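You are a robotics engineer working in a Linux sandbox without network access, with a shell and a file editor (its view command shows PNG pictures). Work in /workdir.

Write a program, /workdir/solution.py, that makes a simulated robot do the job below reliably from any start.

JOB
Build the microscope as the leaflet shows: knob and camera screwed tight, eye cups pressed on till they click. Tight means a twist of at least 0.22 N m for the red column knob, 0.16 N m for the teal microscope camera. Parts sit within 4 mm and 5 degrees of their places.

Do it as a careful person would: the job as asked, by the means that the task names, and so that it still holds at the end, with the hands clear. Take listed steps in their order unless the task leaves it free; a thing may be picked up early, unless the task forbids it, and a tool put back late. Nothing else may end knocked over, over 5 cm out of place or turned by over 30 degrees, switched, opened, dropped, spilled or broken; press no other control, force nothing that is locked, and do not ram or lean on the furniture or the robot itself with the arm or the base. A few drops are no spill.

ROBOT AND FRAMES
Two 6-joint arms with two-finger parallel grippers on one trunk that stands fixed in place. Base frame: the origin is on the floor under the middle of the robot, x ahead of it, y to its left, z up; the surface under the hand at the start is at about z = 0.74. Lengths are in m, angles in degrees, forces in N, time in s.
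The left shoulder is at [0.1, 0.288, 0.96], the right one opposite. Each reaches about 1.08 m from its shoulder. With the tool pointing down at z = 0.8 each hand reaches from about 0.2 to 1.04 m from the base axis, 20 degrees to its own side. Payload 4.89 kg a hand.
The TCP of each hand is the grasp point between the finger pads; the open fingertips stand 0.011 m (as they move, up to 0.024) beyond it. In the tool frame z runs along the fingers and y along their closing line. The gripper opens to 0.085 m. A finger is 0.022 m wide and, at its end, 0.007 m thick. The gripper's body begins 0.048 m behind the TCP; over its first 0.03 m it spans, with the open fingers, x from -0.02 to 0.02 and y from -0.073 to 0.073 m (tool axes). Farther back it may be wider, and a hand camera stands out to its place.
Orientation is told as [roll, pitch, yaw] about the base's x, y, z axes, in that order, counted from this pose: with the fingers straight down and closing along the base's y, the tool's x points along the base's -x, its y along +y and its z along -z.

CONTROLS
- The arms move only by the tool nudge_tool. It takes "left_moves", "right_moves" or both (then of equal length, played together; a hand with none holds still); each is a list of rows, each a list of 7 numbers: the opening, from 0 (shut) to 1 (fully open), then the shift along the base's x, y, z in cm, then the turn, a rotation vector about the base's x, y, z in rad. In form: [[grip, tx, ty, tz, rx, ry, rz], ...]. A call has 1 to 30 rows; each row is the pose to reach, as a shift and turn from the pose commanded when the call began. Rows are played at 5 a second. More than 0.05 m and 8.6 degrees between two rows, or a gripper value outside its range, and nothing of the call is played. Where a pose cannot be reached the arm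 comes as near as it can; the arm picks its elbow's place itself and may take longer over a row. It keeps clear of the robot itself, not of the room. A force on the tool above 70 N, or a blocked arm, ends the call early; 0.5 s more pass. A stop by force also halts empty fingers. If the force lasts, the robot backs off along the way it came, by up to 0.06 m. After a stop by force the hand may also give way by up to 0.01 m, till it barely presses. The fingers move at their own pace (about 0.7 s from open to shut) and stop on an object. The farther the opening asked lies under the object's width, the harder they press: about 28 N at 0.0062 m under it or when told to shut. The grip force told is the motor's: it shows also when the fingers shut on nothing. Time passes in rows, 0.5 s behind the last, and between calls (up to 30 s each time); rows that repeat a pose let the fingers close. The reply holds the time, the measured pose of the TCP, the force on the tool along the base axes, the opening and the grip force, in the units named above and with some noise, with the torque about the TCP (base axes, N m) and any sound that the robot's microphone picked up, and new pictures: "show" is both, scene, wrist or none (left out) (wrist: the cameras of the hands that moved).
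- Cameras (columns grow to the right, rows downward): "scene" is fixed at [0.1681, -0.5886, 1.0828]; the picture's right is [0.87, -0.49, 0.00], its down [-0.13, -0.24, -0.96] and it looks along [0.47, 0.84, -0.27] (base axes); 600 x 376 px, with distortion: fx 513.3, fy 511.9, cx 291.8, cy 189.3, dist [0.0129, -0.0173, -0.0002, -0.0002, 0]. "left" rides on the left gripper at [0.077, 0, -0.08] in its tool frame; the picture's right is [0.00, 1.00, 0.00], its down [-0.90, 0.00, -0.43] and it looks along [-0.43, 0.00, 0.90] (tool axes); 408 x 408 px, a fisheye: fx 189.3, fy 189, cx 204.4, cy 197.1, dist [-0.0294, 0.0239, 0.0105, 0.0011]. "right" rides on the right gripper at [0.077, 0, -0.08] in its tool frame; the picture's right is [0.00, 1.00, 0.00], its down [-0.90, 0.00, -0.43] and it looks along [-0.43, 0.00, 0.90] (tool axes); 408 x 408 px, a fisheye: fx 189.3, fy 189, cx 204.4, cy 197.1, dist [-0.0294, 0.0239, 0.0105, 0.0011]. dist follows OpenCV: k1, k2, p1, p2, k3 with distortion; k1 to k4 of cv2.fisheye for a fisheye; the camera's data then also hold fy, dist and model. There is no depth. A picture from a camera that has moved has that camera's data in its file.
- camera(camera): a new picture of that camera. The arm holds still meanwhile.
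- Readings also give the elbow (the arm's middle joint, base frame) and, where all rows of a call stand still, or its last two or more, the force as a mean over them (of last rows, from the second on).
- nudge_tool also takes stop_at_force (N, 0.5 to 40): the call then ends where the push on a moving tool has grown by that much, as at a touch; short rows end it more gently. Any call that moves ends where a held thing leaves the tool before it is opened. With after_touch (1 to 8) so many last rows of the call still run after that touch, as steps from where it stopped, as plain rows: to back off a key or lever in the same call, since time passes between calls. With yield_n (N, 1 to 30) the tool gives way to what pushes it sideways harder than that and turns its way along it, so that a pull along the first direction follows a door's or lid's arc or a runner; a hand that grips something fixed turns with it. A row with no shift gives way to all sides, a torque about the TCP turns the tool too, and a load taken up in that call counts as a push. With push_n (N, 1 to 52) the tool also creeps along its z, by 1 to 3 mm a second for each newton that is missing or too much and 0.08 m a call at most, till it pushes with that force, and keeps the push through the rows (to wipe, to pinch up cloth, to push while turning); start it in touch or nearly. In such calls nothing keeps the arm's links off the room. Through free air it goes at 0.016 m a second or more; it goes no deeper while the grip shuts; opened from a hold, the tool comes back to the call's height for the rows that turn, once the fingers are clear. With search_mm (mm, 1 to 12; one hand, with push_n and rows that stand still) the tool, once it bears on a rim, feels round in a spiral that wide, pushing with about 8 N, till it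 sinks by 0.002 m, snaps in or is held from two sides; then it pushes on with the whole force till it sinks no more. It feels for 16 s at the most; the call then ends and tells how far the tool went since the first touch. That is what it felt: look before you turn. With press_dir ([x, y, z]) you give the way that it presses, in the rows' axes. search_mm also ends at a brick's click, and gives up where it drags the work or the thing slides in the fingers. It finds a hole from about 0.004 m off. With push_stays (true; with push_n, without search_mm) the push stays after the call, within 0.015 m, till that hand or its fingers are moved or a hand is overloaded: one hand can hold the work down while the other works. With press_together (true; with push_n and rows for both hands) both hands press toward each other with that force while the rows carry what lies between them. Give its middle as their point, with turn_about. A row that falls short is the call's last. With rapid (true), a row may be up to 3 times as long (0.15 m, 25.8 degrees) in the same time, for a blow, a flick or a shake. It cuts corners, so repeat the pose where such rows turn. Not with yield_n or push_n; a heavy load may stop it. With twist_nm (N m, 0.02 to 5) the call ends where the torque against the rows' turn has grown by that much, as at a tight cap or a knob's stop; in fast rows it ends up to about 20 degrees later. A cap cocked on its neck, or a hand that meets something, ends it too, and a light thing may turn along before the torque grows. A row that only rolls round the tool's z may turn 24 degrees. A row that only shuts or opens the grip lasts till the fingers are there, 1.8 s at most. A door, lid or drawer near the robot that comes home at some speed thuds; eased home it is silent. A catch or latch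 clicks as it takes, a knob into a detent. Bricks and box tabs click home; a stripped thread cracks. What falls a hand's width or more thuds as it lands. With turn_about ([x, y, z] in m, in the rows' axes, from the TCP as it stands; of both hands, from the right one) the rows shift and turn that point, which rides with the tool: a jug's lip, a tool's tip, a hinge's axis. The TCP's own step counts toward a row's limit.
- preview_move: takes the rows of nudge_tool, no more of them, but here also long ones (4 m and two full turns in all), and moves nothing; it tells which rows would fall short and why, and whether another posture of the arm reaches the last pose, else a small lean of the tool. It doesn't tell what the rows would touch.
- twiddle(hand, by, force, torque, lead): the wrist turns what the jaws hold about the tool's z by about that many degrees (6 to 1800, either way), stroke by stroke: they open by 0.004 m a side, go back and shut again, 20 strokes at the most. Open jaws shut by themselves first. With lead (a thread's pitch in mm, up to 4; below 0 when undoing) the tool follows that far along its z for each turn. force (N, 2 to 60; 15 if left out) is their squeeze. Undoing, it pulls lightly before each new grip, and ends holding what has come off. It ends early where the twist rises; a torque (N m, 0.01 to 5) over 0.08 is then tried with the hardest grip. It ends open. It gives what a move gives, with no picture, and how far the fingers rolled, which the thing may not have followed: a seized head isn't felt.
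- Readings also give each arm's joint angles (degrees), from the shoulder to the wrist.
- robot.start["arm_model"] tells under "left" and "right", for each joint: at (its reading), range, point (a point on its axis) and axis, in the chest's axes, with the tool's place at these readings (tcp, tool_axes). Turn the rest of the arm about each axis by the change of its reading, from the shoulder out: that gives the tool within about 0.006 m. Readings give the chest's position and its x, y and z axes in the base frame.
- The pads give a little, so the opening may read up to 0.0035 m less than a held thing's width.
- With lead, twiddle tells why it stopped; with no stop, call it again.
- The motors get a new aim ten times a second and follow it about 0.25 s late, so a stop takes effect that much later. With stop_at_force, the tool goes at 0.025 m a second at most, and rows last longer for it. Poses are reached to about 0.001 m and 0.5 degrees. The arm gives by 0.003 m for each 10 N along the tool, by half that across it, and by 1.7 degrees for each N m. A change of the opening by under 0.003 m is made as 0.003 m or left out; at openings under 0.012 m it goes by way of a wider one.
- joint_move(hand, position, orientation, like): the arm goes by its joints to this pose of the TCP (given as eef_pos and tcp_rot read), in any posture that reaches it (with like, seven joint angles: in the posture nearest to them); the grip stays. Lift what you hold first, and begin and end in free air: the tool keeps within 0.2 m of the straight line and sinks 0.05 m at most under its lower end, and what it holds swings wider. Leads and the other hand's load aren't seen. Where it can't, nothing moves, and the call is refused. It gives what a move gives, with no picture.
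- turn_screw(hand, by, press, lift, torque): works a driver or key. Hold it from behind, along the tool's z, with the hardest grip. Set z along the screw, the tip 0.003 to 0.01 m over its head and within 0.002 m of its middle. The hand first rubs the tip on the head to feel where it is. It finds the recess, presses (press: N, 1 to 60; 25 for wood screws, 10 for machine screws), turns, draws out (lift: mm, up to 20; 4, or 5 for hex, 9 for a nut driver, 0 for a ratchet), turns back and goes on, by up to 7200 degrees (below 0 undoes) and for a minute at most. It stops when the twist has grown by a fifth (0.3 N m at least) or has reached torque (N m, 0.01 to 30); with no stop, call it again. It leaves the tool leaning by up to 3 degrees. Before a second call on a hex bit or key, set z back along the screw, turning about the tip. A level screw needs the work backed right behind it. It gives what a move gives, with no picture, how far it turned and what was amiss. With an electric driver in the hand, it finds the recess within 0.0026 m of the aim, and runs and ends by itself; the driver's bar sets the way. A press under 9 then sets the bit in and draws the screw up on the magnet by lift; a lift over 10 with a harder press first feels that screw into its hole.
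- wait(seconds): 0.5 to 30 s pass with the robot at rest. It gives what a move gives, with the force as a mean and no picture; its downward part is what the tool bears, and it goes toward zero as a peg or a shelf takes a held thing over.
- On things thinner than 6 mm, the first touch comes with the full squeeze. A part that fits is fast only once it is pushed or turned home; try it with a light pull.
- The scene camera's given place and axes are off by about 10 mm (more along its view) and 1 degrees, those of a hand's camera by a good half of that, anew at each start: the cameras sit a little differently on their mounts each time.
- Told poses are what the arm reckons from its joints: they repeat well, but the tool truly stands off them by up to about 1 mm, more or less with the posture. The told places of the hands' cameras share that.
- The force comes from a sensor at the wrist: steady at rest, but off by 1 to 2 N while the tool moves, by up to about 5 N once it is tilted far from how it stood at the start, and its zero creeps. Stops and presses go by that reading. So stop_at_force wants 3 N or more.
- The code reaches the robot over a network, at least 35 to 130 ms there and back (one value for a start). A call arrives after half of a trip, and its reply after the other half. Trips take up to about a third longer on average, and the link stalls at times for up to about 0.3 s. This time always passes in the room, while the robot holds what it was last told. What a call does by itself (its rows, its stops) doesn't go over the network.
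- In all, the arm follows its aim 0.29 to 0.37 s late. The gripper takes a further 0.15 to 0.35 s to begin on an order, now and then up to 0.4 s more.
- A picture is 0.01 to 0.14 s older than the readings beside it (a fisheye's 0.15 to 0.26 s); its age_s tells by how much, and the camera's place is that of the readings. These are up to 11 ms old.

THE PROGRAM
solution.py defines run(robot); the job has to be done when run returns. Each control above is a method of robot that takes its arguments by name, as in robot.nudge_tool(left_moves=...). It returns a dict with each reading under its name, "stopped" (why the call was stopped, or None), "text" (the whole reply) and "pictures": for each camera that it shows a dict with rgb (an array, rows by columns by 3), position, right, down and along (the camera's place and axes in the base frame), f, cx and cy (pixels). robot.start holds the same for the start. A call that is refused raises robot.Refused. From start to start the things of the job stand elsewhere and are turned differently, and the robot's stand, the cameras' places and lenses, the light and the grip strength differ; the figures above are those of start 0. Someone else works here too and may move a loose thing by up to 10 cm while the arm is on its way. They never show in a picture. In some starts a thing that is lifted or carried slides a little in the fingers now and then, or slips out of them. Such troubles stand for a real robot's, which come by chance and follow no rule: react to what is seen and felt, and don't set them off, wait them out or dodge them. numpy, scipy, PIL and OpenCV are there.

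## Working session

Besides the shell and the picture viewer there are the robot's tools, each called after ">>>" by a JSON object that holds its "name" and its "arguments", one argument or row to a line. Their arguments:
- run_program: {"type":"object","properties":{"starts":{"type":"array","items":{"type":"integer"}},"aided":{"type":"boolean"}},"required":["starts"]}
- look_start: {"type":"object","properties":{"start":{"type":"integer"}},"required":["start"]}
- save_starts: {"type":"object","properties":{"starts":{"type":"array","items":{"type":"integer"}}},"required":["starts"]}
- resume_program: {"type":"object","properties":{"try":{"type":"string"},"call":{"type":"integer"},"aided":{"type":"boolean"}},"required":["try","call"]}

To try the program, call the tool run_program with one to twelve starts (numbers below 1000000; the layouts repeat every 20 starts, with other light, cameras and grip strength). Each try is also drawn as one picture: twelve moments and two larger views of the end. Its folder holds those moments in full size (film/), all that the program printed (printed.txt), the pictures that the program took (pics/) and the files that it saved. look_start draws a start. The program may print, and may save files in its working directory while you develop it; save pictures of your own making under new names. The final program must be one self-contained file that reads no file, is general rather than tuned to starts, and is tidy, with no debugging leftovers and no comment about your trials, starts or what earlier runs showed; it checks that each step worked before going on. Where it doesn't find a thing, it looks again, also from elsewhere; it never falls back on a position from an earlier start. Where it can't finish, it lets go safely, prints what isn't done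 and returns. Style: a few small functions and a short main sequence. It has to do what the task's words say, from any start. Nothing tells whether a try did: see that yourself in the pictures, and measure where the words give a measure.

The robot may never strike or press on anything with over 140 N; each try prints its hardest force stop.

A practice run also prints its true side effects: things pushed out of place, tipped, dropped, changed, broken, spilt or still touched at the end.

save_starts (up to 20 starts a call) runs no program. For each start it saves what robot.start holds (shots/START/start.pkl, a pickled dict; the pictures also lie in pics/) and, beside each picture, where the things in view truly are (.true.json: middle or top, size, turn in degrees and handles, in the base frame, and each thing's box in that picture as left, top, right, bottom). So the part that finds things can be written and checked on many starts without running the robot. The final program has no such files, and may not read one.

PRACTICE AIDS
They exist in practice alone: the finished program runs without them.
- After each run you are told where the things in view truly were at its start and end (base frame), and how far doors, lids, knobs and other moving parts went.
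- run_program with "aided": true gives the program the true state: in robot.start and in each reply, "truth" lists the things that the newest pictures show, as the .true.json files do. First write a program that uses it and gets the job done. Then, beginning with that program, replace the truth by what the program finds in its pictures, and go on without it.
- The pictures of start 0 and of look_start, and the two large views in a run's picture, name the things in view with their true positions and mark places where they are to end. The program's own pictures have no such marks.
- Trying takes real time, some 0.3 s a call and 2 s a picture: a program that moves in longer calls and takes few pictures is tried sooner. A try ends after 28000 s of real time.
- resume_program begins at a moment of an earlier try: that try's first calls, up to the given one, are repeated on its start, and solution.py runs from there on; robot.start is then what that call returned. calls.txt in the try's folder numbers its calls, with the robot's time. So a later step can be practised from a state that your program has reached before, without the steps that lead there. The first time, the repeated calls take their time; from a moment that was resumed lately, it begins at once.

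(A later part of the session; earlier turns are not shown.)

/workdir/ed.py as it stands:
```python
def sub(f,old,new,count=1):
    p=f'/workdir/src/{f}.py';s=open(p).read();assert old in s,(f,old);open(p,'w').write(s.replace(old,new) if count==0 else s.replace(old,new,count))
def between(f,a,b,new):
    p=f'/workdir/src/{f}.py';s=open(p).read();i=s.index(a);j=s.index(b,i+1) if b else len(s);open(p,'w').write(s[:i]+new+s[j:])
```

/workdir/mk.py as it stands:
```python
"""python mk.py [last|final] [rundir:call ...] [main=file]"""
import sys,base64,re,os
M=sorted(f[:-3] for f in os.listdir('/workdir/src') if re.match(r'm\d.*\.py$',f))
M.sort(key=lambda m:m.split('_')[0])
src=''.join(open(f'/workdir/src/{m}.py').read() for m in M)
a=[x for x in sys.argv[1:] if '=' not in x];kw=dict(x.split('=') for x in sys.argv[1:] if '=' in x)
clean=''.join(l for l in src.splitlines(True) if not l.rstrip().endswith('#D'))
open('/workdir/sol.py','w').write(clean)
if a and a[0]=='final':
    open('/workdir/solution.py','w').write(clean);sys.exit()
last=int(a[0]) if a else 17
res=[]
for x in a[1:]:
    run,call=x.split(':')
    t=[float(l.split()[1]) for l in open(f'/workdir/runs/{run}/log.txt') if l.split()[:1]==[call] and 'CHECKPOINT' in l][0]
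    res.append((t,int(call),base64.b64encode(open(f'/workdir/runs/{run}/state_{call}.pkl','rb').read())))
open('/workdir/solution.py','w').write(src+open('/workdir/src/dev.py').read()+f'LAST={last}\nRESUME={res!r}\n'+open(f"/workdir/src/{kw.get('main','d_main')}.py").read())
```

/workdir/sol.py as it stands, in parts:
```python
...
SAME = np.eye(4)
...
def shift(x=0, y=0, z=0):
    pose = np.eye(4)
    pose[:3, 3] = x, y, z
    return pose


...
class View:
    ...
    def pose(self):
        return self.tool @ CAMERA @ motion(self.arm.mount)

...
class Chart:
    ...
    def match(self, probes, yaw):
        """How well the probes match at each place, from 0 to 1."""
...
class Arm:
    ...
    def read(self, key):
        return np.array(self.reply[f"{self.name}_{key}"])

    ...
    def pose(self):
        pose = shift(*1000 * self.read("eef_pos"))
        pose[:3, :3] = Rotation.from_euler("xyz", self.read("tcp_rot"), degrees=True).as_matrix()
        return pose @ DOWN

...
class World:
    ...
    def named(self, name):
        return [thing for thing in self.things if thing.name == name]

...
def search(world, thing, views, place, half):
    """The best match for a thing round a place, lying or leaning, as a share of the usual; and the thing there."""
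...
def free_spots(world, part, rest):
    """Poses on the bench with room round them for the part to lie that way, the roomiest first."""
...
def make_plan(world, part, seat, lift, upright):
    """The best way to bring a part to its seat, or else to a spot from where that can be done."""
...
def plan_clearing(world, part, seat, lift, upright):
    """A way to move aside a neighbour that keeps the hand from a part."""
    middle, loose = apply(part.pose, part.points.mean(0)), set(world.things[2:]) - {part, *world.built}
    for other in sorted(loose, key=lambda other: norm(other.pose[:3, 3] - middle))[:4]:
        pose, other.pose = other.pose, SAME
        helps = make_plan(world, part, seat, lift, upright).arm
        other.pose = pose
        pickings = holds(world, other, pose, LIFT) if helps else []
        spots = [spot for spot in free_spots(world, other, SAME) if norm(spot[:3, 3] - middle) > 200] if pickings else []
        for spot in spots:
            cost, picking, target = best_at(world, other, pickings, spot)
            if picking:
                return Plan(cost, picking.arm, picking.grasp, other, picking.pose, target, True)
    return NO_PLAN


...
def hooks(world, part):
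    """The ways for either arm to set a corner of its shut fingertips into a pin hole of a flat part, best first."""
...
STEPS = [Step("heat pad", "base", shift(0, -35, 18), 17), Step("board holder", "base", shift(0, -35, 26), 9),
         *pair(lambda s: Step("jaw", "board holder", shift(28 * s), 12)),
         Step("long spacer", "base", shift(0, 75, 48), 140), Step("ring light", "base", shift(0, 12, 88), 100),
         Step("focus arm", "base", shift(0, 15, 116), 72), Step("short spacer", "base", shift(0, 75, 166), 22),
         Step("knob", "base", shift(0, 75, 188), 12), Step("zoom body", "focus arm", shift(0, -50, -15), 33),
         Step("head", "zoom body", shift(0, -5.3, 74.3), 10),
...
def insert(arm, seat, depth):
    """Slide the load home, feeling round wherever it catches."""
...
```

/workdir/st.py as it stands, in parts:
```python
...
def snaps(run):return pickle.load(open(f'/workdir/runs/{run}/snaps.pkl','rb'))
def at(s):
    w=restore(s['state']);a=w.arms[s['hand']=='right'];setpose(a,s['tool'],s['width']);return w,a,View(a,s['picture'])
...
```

```bash
cd /workdir && export OMP_NUM_THREADS=1 OPENBLAS_NUM_THREADS=1 && python - <<'E'
from ed import *
sub('m5_plan','''        spots = [spot for spot in free_spots(world, other, SAME) if norm(spot[:3, 3] - middle) > 200] if pickings else []
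        for spot in spots:
''','''        spots = free_spots(world, other, SAME) if pickings else []
        for spot in (spot for spot in spots if norm(spot[:3, 3] - middle) > 200):
''')
import re,os
M=sorted(f[:-3] for f in os.listdir('/tmp/src_036') if re.match(r'm\d.*\.py$',f));M.sort(key=lambda m:m.split('_')[0])
src=''.join(open(f'/tmp/src_036/{m}.py').read() for m in M)
os.makedirs('/tmp/old',exist_ok=True)
open('/tmp/old/sol.py','w').write(''.join(l for l in src.splitlines(True) if not l.rstrip().endswith('#D')))
E
python mk.py final; cat > t_eq.py <<'E'
import sys;sys.path.insert(0,sys.argv[1])
from st import *
import sol;print(sol.__file__,file=sys.stderr)
ss=snaps('033_start417')
w,a,v=at(ss[-1]);V=[at(s)[2] for s in ss[-4:]]
ring=w.named('ring light')[0];ring.missing=True
m,t=search(w,ring,V,np.array([765,214,970.]),60);print(m,t.pose[:3,3])
ring.pose=t.pose;ring.missing=False;step=STEPS[5];seat=w.built[0].pose@step.seat
p=make_plan(w,ring,seat,116,False);print(p.cost,p.target)
arm=w.named('focus arm')[0]
ring.pose=shift(0,-60,0)@arm.pose@shift(0,0,0);ring.pose[:3,3]=arm.pose[:3,3]+[0,70,0]
p=plan_clearing(w,ring,seat,116,False);print(p.cost,p.target)
pad=w.named('heat pad')[0];pad.pose=shift(900,300,740);print([round(h.cost,3) for h in hooks(w,pad)[:3]])
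E
(python t_eq.py /tmp/old > /tmp/o1.txt &  python t_eq.py /workdir > /tmp/o2.txt; wait); cat /tmp/o2.txt; diff /tmp/o1.txt /tmp/o2.txt && echo SAME; awk 'length($0)>120' solution.py
```

```text
0.6680469 [765.3  213.77 798.84]
114.67401182128212 [[ -0.02   0.13  -0.99 577.35]
 [  0.13  -0.98  -0.13 126.87]
 [ -0.99  -0.13   0.   769.91]
 [  0.     0.     0.     1.  ]]
4.289651641832545 [[  1.   0.   0. 570.]
 [  0.   1.   0. 508.]
 [  0.   0.   1. 740.]
 [  0.   0.   0.   1.]]
[np.float64(2.073), np.float64(2.277), np.float64(3.47)]
SAME
/tmp/old/sol.py
/workdir/sol.py
```

>>> {"name": "run_program", "arguments": {
  "starts": [500,502,505,506,507,509,512,513,516,519]
}}

```text
start 500: the program ran to its end; ended at 905 s after 388 calls; force stops 0; side effects: none; picture: runs/037_start500/film.png
truly, at the start (base frame, m): microscope base middle [0.675, 0.243, 0.84], turned -90.0 degrees; white heat pad middle [0.78, 0.056, 0.744], turned -96.0 degrees; blue board holder middle [0.551, 0.409, 0.746], turned -31.0 degrees; beige jaw middle [0.742, 0.645, 0.752], turned 121.0 degrees; beige jaw middle [0.542, 0.535, 0.752], turned -46.0 degrees; long spacer middle [0.668, -0.056, 0.76], turned -36.0 degrees; ring light middle [0.717, 0.558, 0.754], turned -84.0 degrees; focus arm middle [0.727, 0.409, 0.765], turned -73.0 degrees; short spacer middle [0.598, 0.11, 0.751], turned 127.0 degrees; zoom body middle [0.688, 0.044, 0.782], turned -125.0 degrees; binocular head middle [0.859, -0.09, 0.77], turned 105.0 degrees; eyepiece middle [0.83, 0.282, 0.764], turned 171.0 degrees; eyepiece middle [0.758, -0.045, 0.764], turned 26.0 degrees; camera adapter middle [0.506, -0.09, 0.761], turned 7.0 degrees; red column knob middle [0.528, 0.032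, 0.748], turned -89.0 degrees; rubber eye cup middle [0.6, -0.168, 0.747], turned 172.0 degrees
truly, at the end (base frame, m): microscope base middle [0.675, 0.243, 0.84], turned -90.0 degrees; white heat pad middle [0.64, 0.242, 0.762], turned 90.0 degrees; blue board holder middle [0.64, 0.242, 0.772], turned -90.0 degrees; beige jaw middle [0.639, 0.27, 0.778], turned 90.0 degrees; beige jaw middle [0.64, 0.214, 0.778], turned -90.0 degrees; long spacer middle [0.75, 0.242, 0.808], turned -90.0 degrees; ring light middle [0.687, 0.243, 0.841], turned -90.0 degrees; focus arm middle [0.69, 0.243, 0.88], turned -90.0 degrees; short spacer middle [0.75, 0.242, 0.917], turned 180.0 degrees; binocular head middle [0.634, 0.243, 0.944], turned -90.0 degrees; eyepiece middle [0.603, 0.274, 0.97], turned -171.0 degrees; eyepiece middle [0.603, 0.212, 0.97], turned 45.0 degrees; red column knob middle [0.75, 0.243, 0.936], turned -106.0 degrees; rubber eye cup middle [0.59, 0.274, 0.991], turned -161.0 degrees; rubber eye cup middle [0.59, 0.212, 0.992], turned -175.0 degrees; teal microscope camera middle [0.657, 0.243, 1.003], turned -90.0 degrees
The microscope is built.

start 502: the program ran to its end; ended at 1160 s after 490 calls; force stops 0; side effects: none; picture: runs/037_start502/film.png
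truly, at the start (base frame, m): microscope base middle [0.719, 0.249, 0.84], turned -95.0 degrees; white heat pad middle [0.859, 0.079, 0.744], turned 35.0 degrees; blue board holder middle [0.624, 0.533, 0.746], turned 49.0 degrees; beige jaw middle [0.723, 0.561, 0.752], turned -178.0 degrees; beige jaw middle [0.617, 0.638, 0.752], turned -178.0 degrees; long spacer middle [0.578, 0.406, 0.76], turned 53.0 degrees; ring light middle [0.844, 0.564, 0.754], turned 179.0 degrees; focus arm middle [0.738, 0.408, 0.765], turned -87.0 degrees; short spacer middle [0.589, 0.112, 0.751], turned -134.0 degrees; zoom body middle [0.582, 0.024, 0.782], turned 173.0 degrees; binocular head middle [0.947, -0.124, 0.77], turned 41.0 degrees; eyepiece middle [0.683, -0.045, 0.764], turned -142.0 degrees; eyepiece middle [0.557, -0.121, 0.764], turned -119.0 degrees; camera adapter middle [0.761, 0.047, 0.761], turned 1.0 degrees; red column knob middle [0.83, -0.148, 0.748], turned -158.0 degrees; rubber eye cup middle [0.542, 0.18, 0.747], turned 119.0 degrees
truly, at the end (base frame, m): microscope base middle [0.719, 0.249, 0.84], turned -95.0 degrees; white heat pad middle [0.684, 0.251, 0.762], turned 85.0 degrees; blue board holder middle [0.683, 0.251, 0.772], turned 85.0 degrees; beige jaw middle [0.681, 0.223, 0.778], turned 85.0 degrees; beige jaw middle [0.686, 0.279, 0.778], turned 86.0 degrees; long spacer middle [0.793, 0.242, 0.808], turned -5.0 degrees; ring light middle [0.731, 0.248, 0.842], turned -95.0 degrees; focus arm middle [0.734, 0.247, 0.881], turned -95.0 degrees; short spacer middle [0.794, 0.242, 0.917], turned 175.0 degrees; zoom body middle [0.684, 0.252, 0.883], turned -95.0 degrees; binocular head middle [0.678, 0.252, 0.945], turned -95.0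 degrees; eyepiece middle [0.645, 0.224, 0.972], turned -115.0 degrees; eyepiece middle [0.651, 0.286, 0.972], turned -95.0 degrees; red column knob middle [0.793, 0.242, 0.936], turned -128.0 degrees; rubber eye cup middle [0.633, 0.225, 0.993], turned 125.0 degrees; rubber eye cup middle [0.638, 0.287, 0.993], turned -55.0 degrees
ring light: the ring light slipped out of the hand
knob: the knob slipped out of the hand
The microscope is built.

start 505: the program ran to its end; ended at 262 s after 104 calls; force stops 0; side effects: none; picture: runs/037_start505/film.png
truly, at the start (base frame, m): microscope base middle [0.563, 0.285, 0.84], turned -93.0 degrees; white heat pad middle [0.745, 0.279, 0.744], turned -74.0 degrees; blue board holder middle [0.489, 0.468, 0.746], turned -94.0 degrees; beige jaw middle [0.428, 0.556, 0.752], turned -91.0 degrees; beige jaw middle [0.503, 0.657, 0.752], turned -64.0 degrees; long spacer middle [0.399, 0.465, 0.76], turned -14.0 degrees; ring light middle [0.645, 0.621, 0.754], turned 121.0 degrees; focus arm middle [0.667, 0.476, 0.765], turned -97.0 degrees; short spacer middle [0.506, -0.021, 0.751], turned 78.0 degrees; zoom body middle [0.552, 0.132, 0.782], turned -79.0 degrees; binocular head middle [0.835, -0.02, 0.77], turned -51.0 degrees; eyepiece middle [0.459, 0.114, 0.764], turned -91.0 degrees; eyepiece middle [0.679, 0.155, 0.764], turned -92.0 degrees; camera adapter middle [0.744, 0.379, 0.761], turned -168.0 degrees; red column knob middle [0.4, 0.071, 0.748], turned -12.0 degrees; rubber eye cup middle [0.466, 0.054, 0.747], turned -163.0 degrees
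truly, at the end (base frame, m): microscope base middle [0.563, 0.285, 0.84], turned -93.0 degrees; white heat pad middle [0.529, 0.286, 0.762], turned 88.0 degrees; blue board holder middle [0.529, 0.286, 0.772], turned -93.0 degrees; beige jaw middle [0.527, 0.258, 0.778], turned -93.0 degrees; beige jaw middle [0.559, 0.716, 0.753], turned -62.0 degrees; long spacer middle [0.399, 0.465, 0.76], turned -14.0 degrees; ring light middle [0.645, 0.621, 0.754], turned 121.0 degrees; focus arm middle [0.667, 0.476, 0.765], turned -97.0 degrees; short spacer middle [0.506, -0.021, 0.751], turned 78.0 degrees; zoom body middle [0.552, 0.132, 0.782], turned -79.0 degrees; binocular head middle [0.835, -0.02, 0.77], turned -51.0 degrees; eyepiece middle [0.459, 0.114, 0.764], turned -91.0 degrees; eyepiece middle [0.679, 0.155, 0.764], turned -92.0 degrees; camera adapter middle [0.744, 0.379, 0.761], turned -168.0 degrees; red column knob middle [0.4, 0.071, 0.748], turned -12.0 degrees; rubber eye cup middle [0.466, 0.054, 0.747], turned -163.0 degrees
jaw: the hand did not get hold of the jaw
Stopped, as the jaw is out of reach. Not fitted: jaw, long spacer, ring light, focus arm, short spacer, knob, zoom body, head, eyepiece, eyepiece, eye cup, eye cup, adapter, camera

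start 506: the program ran to its end; ended at 732 s after 343 calls; force stops 0; side effects: none; picture: runs/037_start506/film.png
truly, at the start (base frame, m): microscope base middle [0.708, 0.337, 0.84], turned -92.0 degrees; white heat pad middle [0.81, 0.126, 0.744], turned -86.0 degrees; blue board holder middle [0.609, 0.626, 0.746], turned -164.0 degrees; beige jaw middle [0.566, 0.728, 0.752], turned -95.0 degrees; beige jaw middle [0.497, 0.591, 0.752], turned -166.0 degrees; long spacer middle [0.729, 0.145, 0.76], turned -94.0 degrees; ring light middle [0.808, 0.677, 0.754], turned -177.0 degrees; focus arm middle [0.676, 0.511, 0.765], turned 99.0 degrees; short spacer middle [0.672, 0.038, 0.751], turned -89.0 degrees; zoom body middle [0.535, 0.41, 0.782], turned -80.0 degrees; binocular head middle [0.847, -0.017, 0.77], turned -76.0 degrees; eyepiece middle [0.646, 0.102, 0.764], turned 10.0 degrees; eyepiece middle [0.553, 0.1, 0.764], turned 58.0 degrees; camera adapter middle [0.497, 0.139, 0.761], turned 146.0 degrees; red column knob middle [0.732, 0.054, 0.748], turned 98.0 degrees; rubber eye cup middle [0.561, -0.084, 0.747], turned -101.0 degrees
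truly, at the end (base frame, m): microscope base middle [0.708, 0.337, 0.84], turned -92.0 degrees; white heat pad middle [0.673, 0.338, 0.762], turned 88.0 degrees; blue board holder middle [0.673, 0.338, 0.772], turned -92.0 degrees; beige jaw middle [0.674, 0.367, 0.778], turned -92.0 degrees; beige jaw middle [0.672, 0.31, 0.778], turned 87.0 degrees; long spacer middle [0.783, 0.334, 0.808], turned -92.0 degrees; ring light middle [0.72, 0.337, 0.842], turned -92.0 degrees; focus arm middle [0.723, 0.336, 0.881], turned -92.0 degrees; short spacer middle [0.783, 0.334, 0.917], turned -2.0 degrees; zoom body middle [0.535, 0.41, 0.782], turned -80.0 degrees; binocular head middle [0.847, -0.017, 0.77], turned -76.0 degrees; eyepiece middle [0.646, 0.102, 0.764], turned 10.0 degrees; eyepiece middle [0.553, 0.1, 0.764], turned 58.0 degrees; camera adapter middle [0.497, 0.139, 0.761], turned 146.0 degrees; red column knob middle [0.783, 0.334, 0.936], turned -94.0 degrees; rubber eye cup middle [0.561, -0.084, 0.747], turned -101.0 degrees
Stopped, as the knob did not get tight. Not fitted: knob, zoom body, head, eyepiece, eyepiece, eye cup, eye cup, adapter, camera

start 507: the program ran to its end; ended at 1066 s after 455 calls; force stops 0; side effects: none; picture: runs/037_start507/film.png
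truly, at the start (base frame, m): microscope base middle [0.806, 0.38, 0.84], turned -88.0 degrees; white heat pad middle [0.833, 0.128, 0.744], turned -94.0 degrees; blue board holder middle [0.598, 0.453, 0.746], turned -82.0 degrees; beige jaw middle [0.627, 0.627, 0.752], turned 173.0 degrees; beige jaw middle [0.634, 0.696, 0.752], turned -55.0 degrees; long spacer middle [0.708, 0.195, 0.76], turned -131.0 degrees; ring light middle [0.859, 0.689, 0.754], turned -152.0 degrees; focus arm middle [0.73, 0.54, 0.765], turned -94.0 degrees; short spacer middle [0.711, -0.067, 0.751], turned 77.0 degrees; zoom body middle [0.632, 0.311, 0.782], turned 63.0 degrees; binocular head middle [1.034, 0.03, 0.77], turned 157.0 degrees; eyepiece middle [0.744, 0.111, 0.764], turned 55.0 degrees; eyepiece middle [0.604, 0.136, 0.764], turned 167.0 degrees; camera adapter middle [0.931, 0.105, 0.761], turned 98.0 degrees; red column knob middle [0.78, -0.051, 0.748], turned 73.0 degrees; rubber eye cup middle [0.665, 0.097, 0.747], turned -35.0 degrees
truly, at the end (base frame, m): microscope base middle [0.806, 0.38, 0.84], turned -88.0 degrees; white heat pad middle [0.771, 0.378, 0.762], turned 92.0 degrees; blue board holder middle [0.771, 0.378, 0.772], turned -88.0 degrees; beige jaw middle [0.772, 0.35, 0.778], turned 92.0 degrees; beige jaw middle [0.77, 0.406, 0.778], turned 92.0 degrees; long spacer middle [0.881, 0.382, 0.808], turned -178.0 degrees; ring light middle [0.818, 0.38, 0.842], turned -88.0 degrees; focus arm middle [0.821, 0.38, 0.881], turned -88.0 degrees; short spacer middle [0.881, 0.382, 0.917], turned -178.0 degrees; zoom body middle [0.771, 0.379, 0.883], turned 92.0 degrees; binocular head middle [0.765, 0.379, 0.945], turned -88.0 degrees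; eyepiece middle [0.734, 0.409, 0.972], turned 87.0 degrees; eyepiece middle [0.736, 0.347, 0.972], turned -177.0 degrees; camera adapter middle [0.79, 0.38, 0.969], turned 76.0 degrees; red column knob middle [0.881, 0.382, 0.936], turned 35.0 degrees; rubber eye cup middle [0.724, 0.347, 0.994], turned -18.0 degrees
long spacer: something is not as it was
camera: something is not as it was
The microscope is built.

start 509: the program ran to its end; ended at 1123 s after 482 calls; force stops 0; side effects: none; picture: runs/037_start509/film.png
truly, at the start (base frame, m): microscope base middle [0.575, 0.242, 0.84], turned -90.0 degrees; white heat pad middle [0.499, 0.022, 0.744], turned -82.0 degrees; blue board holder middle [0.498, 0.448, 0.746], turned 2.0 degrees; beige jaw middle [0.4, 0.588, 0.752], turned -106.0 degrees; beige jaw middle [0.448, 0.514, 0.752], turned -91.0 degrees; long spacer middle [0.396, 0.1, 0.76], turned 127.0 degrees; ring light middle [0.705, 0.56, 0.754], turned -5.0 degrees; focus arm middle [0.677, 0.411, 0.765], turned -97.0 degrees; short spacer middle [0.655, 0.045, 0.751], turned 86.0 degrees; zoom body middle [0.739, 0.167, 0.782], turned 85.0 degrees; binocular head middle [0.724, -0.047, 0.77], turned -167.0 degrees; eyepiece middle [0.573, -0.174, 0.764], turned 178.0 degrees; eyepiece middle [0.458, -0.141, 0.764], turned -23.0 degrees; camera adapter middle [0.405, 0.028, 0.761], turned -72.0 degrees; red column knob middle [0.389, -0.066, 0.748], turned 33.0 degrees; rubber eye cup middle [0.57, 0.093, 0.747], turned -76.0 degrees
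truly, at the end (base frame, m): microscope base middle [0.575, 0.242, 0.84], turned -90.0 degrees; white heat pad middle [0.54, 0.242, 0.762], turned -90.0 degrees; blue board holder middle [0.541, 0.242, 0.772], turned -90.0 degrees; beige jaw middle [0.541, 0.27, 0.778], turned -90.0 degrees; beige jaw middle [0.54, 0.214, 0.778], turned -90.0 degrees; long spacer middle [0.65, 0.242, 0.808], turned -90.0 degrees; ring light middle [0.587, 0.242, 0.841], turned -90.0 degrees; focus arm middle [0.59, 0.242, 0.88], turned -90.0 degrees; short spacer middle [0.65, 0.242, 0.917], turned 90.0 degrees; zoom body middle [0.541, 0.242, 0.882], turned 90.0 degrees; binocular head middle [0.534, 0.241, 0.944], turned -90.0 degrees; eyepiece middle [0.503, 0.273, 0.97], turned -131.0 degrees; eyepiece middle [0.503, 0.211, 0.97], turned 43.0 degrees; red column knob middle [0.65, 0.242, 0.936], turned -119.0 degrees; rubber eye cup middle [0.49, 0.273, 0.991], turned -75.0 degrees; rubber eye cup middle [0.49, 0.211, 0.992], turned -32.0 degrees
ring light: the hand did not get hold of the ring light
eye cup: the eye cup slipped out of the hand
adapter: the adapter slipped out of the hand
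The microscope is built.

start 512: the program ran to its end; ended at 923 s after 391 calls; force stops 0; side effects: none; picture: runs/037_start512/film.png
truly, at the start (base frame, m): microscope base middle [0.794, -0.388, 0.84], turned 45.0 degrees; white heat pad middle [0.686, -0.568, 0.744], turned 41.0 degrees; blue board holder middle [0.754, -0.159, 0.746], turned -169.0 degrees; beige jaw middle [0.816, -0.062, 0.752], turned -131.0 degrees; beige jaw middle [0.901, -0.013, 0.752], turned 137.0 degrees; long spacer middle [0.496, -0.526, 0.76], turned 153.0 degrees; ring light middle [1.037, -0.193, 0.754], turned 78.0 degrees; focus arm middle [0.887, -0.252, 0.765], turned -135.0 degrees; short spacer middle [0.397, -0.475, 0.751], turned 43.0 degrees; zoom body middle [0.608, -0.53, 0.782], turned -141.0 degrees; binocular head middle [0.647, -0.735, 0.77], turned 166.0 degrees; eyepiece middle [0.67, -0.219, 0.764], turned 82.0 degrees; eyepiece middle [0.579, -0.369, 0.764], turned 15.0 degrees; camera adapter middle [0.504, -0.439, 0.761], turned -122.0 degrees; red column knob middle [0.618, -0.257, 0.748], turned 97.0 degrees; rubber eye cup middle [0.457, -0.592, 0.747], turned 0.0 degrees
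truly, at the end (base frame, m): microscope base middle [0.794, -0.388, 0.84], turned 45.0 degrees; white heat pad middle [0.819, -0.413, 0.762], turned 45.0 degrees; blue board holder middle [0.819, -0.413, 0.772], turned -135.0 degrees; beige jaw middle [0.839, -0.394, 0.778], turned -136.0 degrees; beige jaw middle [0.799, -0.433, 0.778], turned -136.0 degrees; long spacer middle [0.741, -0.335, 0.808], turned 45.0 degrees; ring light middle [0.786, -0.38, 0.841], turned 45.0 degrees; focus arm middle [0.784, -0.377, 0.88], turned 45.0 degrees; short spacer middle [0.741, -0.335, 0.917], turned 44.0 degrees; zoom body middle [0.819, -0.413, 0.882], turned -135.0 degrees; binocular head middle [0.824, -0.419, 0.944], turned 45.0 degrees; eyepiece middle [0.868, -0.418, 0.97], turned 64.0 degrees; eyepiece middle [0.823, -0.462, 0.97], turned 19.0 degrees; camera adapter middle [0.807, -0.402, 0.968], turned -160.0 degrees; red column knob middle [0.741, -0.335, 0.936], turned 50.0 degrees; rubber eye cup middle [0.832, -0.471, 0.992], turned 44.0 degrees
The microscope is built.

start 513: the program ran to its end; ended at 1102 s after 478 calls; force stops 0; side effects: none; picture: runs/037_start513/film.png
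truly, at the start (base frame, m): microscope base middle [0.449, 0.257, 0.84], turned 93.0 degrees; white heat pad middle [0.534, 0.064, 0.744], turned -7.0 degrees; blue board holder middle [0.307, 0.429, 0.746], turned 69.0 degrees; beige jaw middle [0.281, 0.583, 0.752], turned 63.0 degrees; beige jaw middle [0.379, 0.544, 0.752], turned 23.0 degrees; long spacer middle [0.276, 0.197, 0.76], turned 108.0 degrees; ring light middle [0.505, 0.567, 0.754], turned -176.0 degrees; focus arm middle [0.48, 0.405, 0.765], turned -88.0 degrees; short spacer middle [0.244, -0.044, 0.751], turned 58.0 degrees; zoom body middle [0.32, 0.017, 0.782], turned -86.0 degrees; binocular head middle [0.612, -0.072, 0.77], turned 24.0 degrees; eyepiece middle [0.345, 0.093, 0.764], turned 38.0 degrees; eyepiece middle [0.516, -0.038, 0.764], turned -72.0 degrees; camera adapter middle [0.46, -0.174, 0.761], turned 24.0 degrees; red column knob middle [0.319, -0.19, 0.748], turned 92.0 degrees; rubber eye cup middle [0.219, 0.101, 0.747], turned 87.0 degrees
truly, at the end (base frame, m): microscope base middle [0.449, 0.257, 0.84], turned 93.0 degrees; white heat pad middle [0.484, 0.259, 0.762], turned -86.0 degrees; blue board holder middle [0.484, 0.259, 0.772], turned -87.0 degrees; beige jaw middle [0.486, 0.232, 0.778], turned 93.0 degrees; long spacer middle [0.374, 0.253, 0.808], turned -177.0 degrees; ring light middle [0.437, 0.256, 0.842], turned 93.0 degrees; focus arm middle [0.434, 0.256, 0.881], turned 93.0 degrees; short spacer middle [0.373, 0.253, 0.917], turned -177.0 degrees; zoom body middle [0.484, 0.259, 0.883], turned -87.0 degrees; binocular head middle [0.491, 0.259, 0.945], turned 93.0 degrees; eyepiece middle [0.519, 0.291, 0.972], turned 89.0 degrees;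 eyepiece middle [0.523, 0.23, 0.972], turned -43.0 degrees; red column knob middle [0.374, 0.253, 0.936], turned 79.0 degrees; rubber eye cup middle [0.535, 0.23, 0.993], turned 115.0 degrees; rubber eye cup middle [0.532, 0.292, 0.993], turned 21.0 degrees; teal microscope camera middle [0.467, 0.257, 1.004], turned 94.0 degrees
eyepiece: the eyepiece slipped out of the hand
eye cup: the eye cup has shifted in the hand
eye cup: the eye cup slipped out of the hand
The microscope is built.

start 516: the program ran to its end; ended at 959 s after 419 calls; force stops 0; side effects: none; picture: runs/037_start516/film.png
truly, at the start (base frame, m): microscope base middle [0.757, 0.297, 0.84], turned -95.0 degrees; white heat pad middle [0.922, 0.1, 0.744], turned -93.0 degrees; blue board holder middle [0.647, 0.473, 0.746], turned -22.0 degrees; beige jaw middle [0.741, 0.666, 0.752], turned -54.0 degrees; beige jaw middle [0.615, 0.613, 0.752], turned -92.0 degrees; long spacer middle [0.936, 0.286, 0.76], turned -95.0 degrees; ring light middle [0.778, 0.592, 0.754], turned -87.0 degrees; focus arm middle [0.83, 0.46, 0.765], turned -101.0 degrees; short spacer middle [0.799, -0.07, 0.751], turned -21.0 degrees; zoom body middle [0.761, 0.133, 0.782], turned 124.0 degrees; binocular head middle [0.913, -0.064, 0.77], turned -155.0 degrees; eyepiece middle [0.858, 0.081, 0.764], turned 32.0 degrees; eyepiece middle [0.63, 0.055, 0.764], turned -20.0 degrees; camera adapter middle [0.643, 0.148, 0.761], turned 72.0 degrees; red column knob middle [0.58, 0.112, 0.748], turned 161.0 degrees; rubber eye cup middle [0.556, -0.023, 0.747], turned -126.0 degrees
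truly, at the end (base frame, m): microscope base middle [0.757, 0.297, 0.84], turned -95.0 degrees; white heat pad middle [0.723, 0.3, 0.762], turned -95.0 degrees; blue board holder middle [0.722, 0.3, 0.772], turned 85.0 degrees; beige jaw middle [0.724, 0.328, 0.778], turned 85.0 degrees; beige jaw middle [0.72, 0.272, 0.778], turned -95.0 degrees; long spacer middle [0.832, 0.291, 0.808], turned -5.0 degrees; ring light middle [0.769, 0.296, 0.842], turned -95.0 degrees; focus arm middle [0.773, 0.295, 0.881], turned -95.0 degrees; short spacer middle [0.833, 0.291, 0.917], turned -5.0 degrees; zoom body middle [0.723, 0.3, 0.883], turned -95.0 degrees; binocular head middle [0.717, 0.3, 0.945], turned -95.0 degrees; eyepiece middle [0.684, 0.272, 0.972], turned 46.0 degrees; eyepiece middle [0.69, 0.334, 0.972], turned 7.0 degrees; red column knob middle [0.832, 0.291, 0.936], turned 105.0 degrees; rubber eye cup middle [0.672, 0.273, 0.993], turned -101.0 degrees; rubber eye cup middle [0.677, 0.335, 0.993], turned -169.0 degrees
jaw: the hand did not get hold of the jaw
The microscope is built.

start 519: the program ran to its end; ended at 1198 s after 464 calls; force stops 0; side effects: none; picture: runs/037_start519/film.png
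truly, at the start (base frame, m): microscope base middle [0.766, 0.245, 0.84], turned -94.0 degrees; white heat pad middle [1.034, -0.012, 0.744], turned -75.0 degrees; blue board holder middle [0.578, 0.39, 0.746], turned 116.0 degrees; beige jaw middle [0.631, 0.547, 0.752], turned 36.0 degrees; beige jaw middle [0.623, 0.279, 0.752], turned -8.0 degrees; long spacer middle [0.54, 0.224, 0.76], turned -45.0 degrees; ring light middle [0.81, 0.55, 0.754], turned -21.0 degrees; focus arm middle [0.737, 0.393, 0.765], turned -89.0 degrees; short spacer middle [0.639, -0.102, 0.751], turned -83.0 degrees; zoom body middle [0.69, 0.059, 0.782], turned -111.0 degrees; binocular head middle [0.811, -0.058, 0.77], turned 85.0 degrees; eyepiece middle [0.825, -0.169, 0.764], turned 61.0 degrees; eyepiece middle [0.695, -0.1, 0.764], turned 63.0 degrees; camera adapter middle [0.603, 0.215, 0.761], turned -18.0 degrees; red column knob middle [0.608, 0.134, 0.748], turned -7.0 degrees; rubber eye cup middle [0.833, 0.045, 0.747], turned 47.0 degrees
truly, at the end (base frame, m): microscope base middle [0.766, 0.245, 0.84], turned -94.0 degrees; white heat pad middle [0.731, 0.247, 0.762], turned 87.0 degrees; blue board holder middle [0.731, 0.246, 0.772], turned -93.0 degrees; beige jaw middle [0.733, 0.274, 0.778], turned 86.0 degrees; beige jaw middle [0.73, 0.218, 0.778], turned -94.0 degrees; long spacer middle [0.841, 0.24, 0.808], turned -94.0 degrees; ring light middle [0.778, 0.244, 0.842], turned -94.0 degrees; focus arm middle [0.781, 0.243, 0.881], turned -94.0 degrees; short spacer middle [0.841, 0.239, 0.917], turned -94.0 degrees; zoom body middle [0.731, 0.246, 0.883], turned -94.0 degrees; binocular head middle [0.725, 0.247, 0.945], turned -94.0 degrees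; eyepiece middle [0.697, 0.28, 0.972], turned 75.0 degrees; eyepiece middle [0.693, 0.218, 0.972], turned 98.0 degrees; camera adapter middle [0.75, 0.245, 0.969], turned -124.0 degrees; red column knob middle [0.841, 0.24, 0.936], turned -71.0 degrees; rubber eye cup middle [0.685, 0.28, 0.994], turned -22.0 degrees
eyepiece: the eyepiece slipped out of the hand
The microscope is built.
```

```bash
cd /workdir; ls runs/037_start506 runs/037_start505/pics | head -120 | tr '\n' ' '; echo; sed -n '175,345p' runs/037_start506/calls.txt | cut -c1-150 | head -60
```

```text
runs/037_start505/pics: 000_left.json 000_left.png 000_right.json 000_right.png 000_scene.json 000_scene.png 004_right.json 004_right.png 006_right.json 006_right.png 009_right.json 009_right.png 012_right.json 012_right.png 014_right.json 014_right.png 017_right.json 017_right.png 021_left.json 021_left.png 023_left.json 023_left.png 026_left.json 026_left.png 028_left.json 028_left.png 031_left.json 031_left.png 033_left.json 033_left.png 036_left.json 036_left.png 038_left.json 038_left.png 041_left.json 041_left.png 045_left.json 045_left.png 048_left.json 048_left.png 057_left.json 057_left.png 064_left.json 064_left.png 066_left.json 066_left.png 074_left.json 074_left.png 081_left.json 081_left.png 083_left.json 083_left.png 091_left.json 091_left.png 098_left.json 098_left.png 100_left.json 100_left.png 102_left.json 102_left.png 104_left.json 104_left.png 108_left.json 108_left.png 110_left.json 110_left.png 118_left.json 118_left.png 120_left.json 120_left.png 123_left.json 123_left.png 126_left.json 126_left.png  runs/037_start506: calls.txt film film.png pics printed.txt solution.py 
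175 431.1 s nudge_tool
176 431.1 s camera
177 433.2 s nudge_tool
178 433.4 s camera
179 437.6 s nudge_tool
180 437.6 s camera
181 441.2 s nudge_tool
182 441.3 s camera
183 448.1 s nudge_tool
184 450.5 s nudge_tool
185 450.6 s camera
186 455.2 s nudge_tool
187 455.3 s camera
188 456.9 s nudge_tool
189 460.5 s nudge_tool
190 462.2 s nudge_tool
191 463.8 s nudge_tool
192 467.6 s nudge_tool
193 467.7 s camera
194 469.2 s nudge_tool
195 470.8 s nudge_tool
196 472.6 s nudge_tool
197 475.9 s nudge_tool
198 478.1 s nudge_tool
199 479.2 s nudge_tool
200 482.5 s nudge_tool
201 483.7 s nudge_tool
202 486.3 s nudge_tool
203 491.6 s nudge_tool
204 494.3 s nudge_tool
205 495.4 s nudge_tool
206 498.8 s nudge_tool
207 499.9 s nudge_tool
208 501.9 s nudge_tool
209 507.2 s nudge_tool
210 508.7 s nudge_tool
211 509.9 s nudge_tool
212 513.2 s nudge_tool
213 514.4 s nudge_tool
214 516.1 s nudge_tool
215 521.5 s nudge_tool
216 523.5 s nudge_tool
217 524.7 s nudge_tool
218 528.0 s nudge_tool
219 529.1 s nudge_tool
220 530.9 s nudge_tool
221 536.2 s nudge_tool
222 538.0 s nudge_tool
223 539.1 s nudge_tool
224 542.5 s nudge_tool
225 543.6 s nudge_tool
226 545.3 s nudge_tool
227 550.7 s nudge_tool
228 552.4 s nudge_tool
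229 553.6 s nudge_tool
230 556.9 s nudge_tool
231 558.1 s nudge_tool
232 559.8 s nudge_tool
233 565.4 s nudge_tool
234 566.9 s nudge_tool
```

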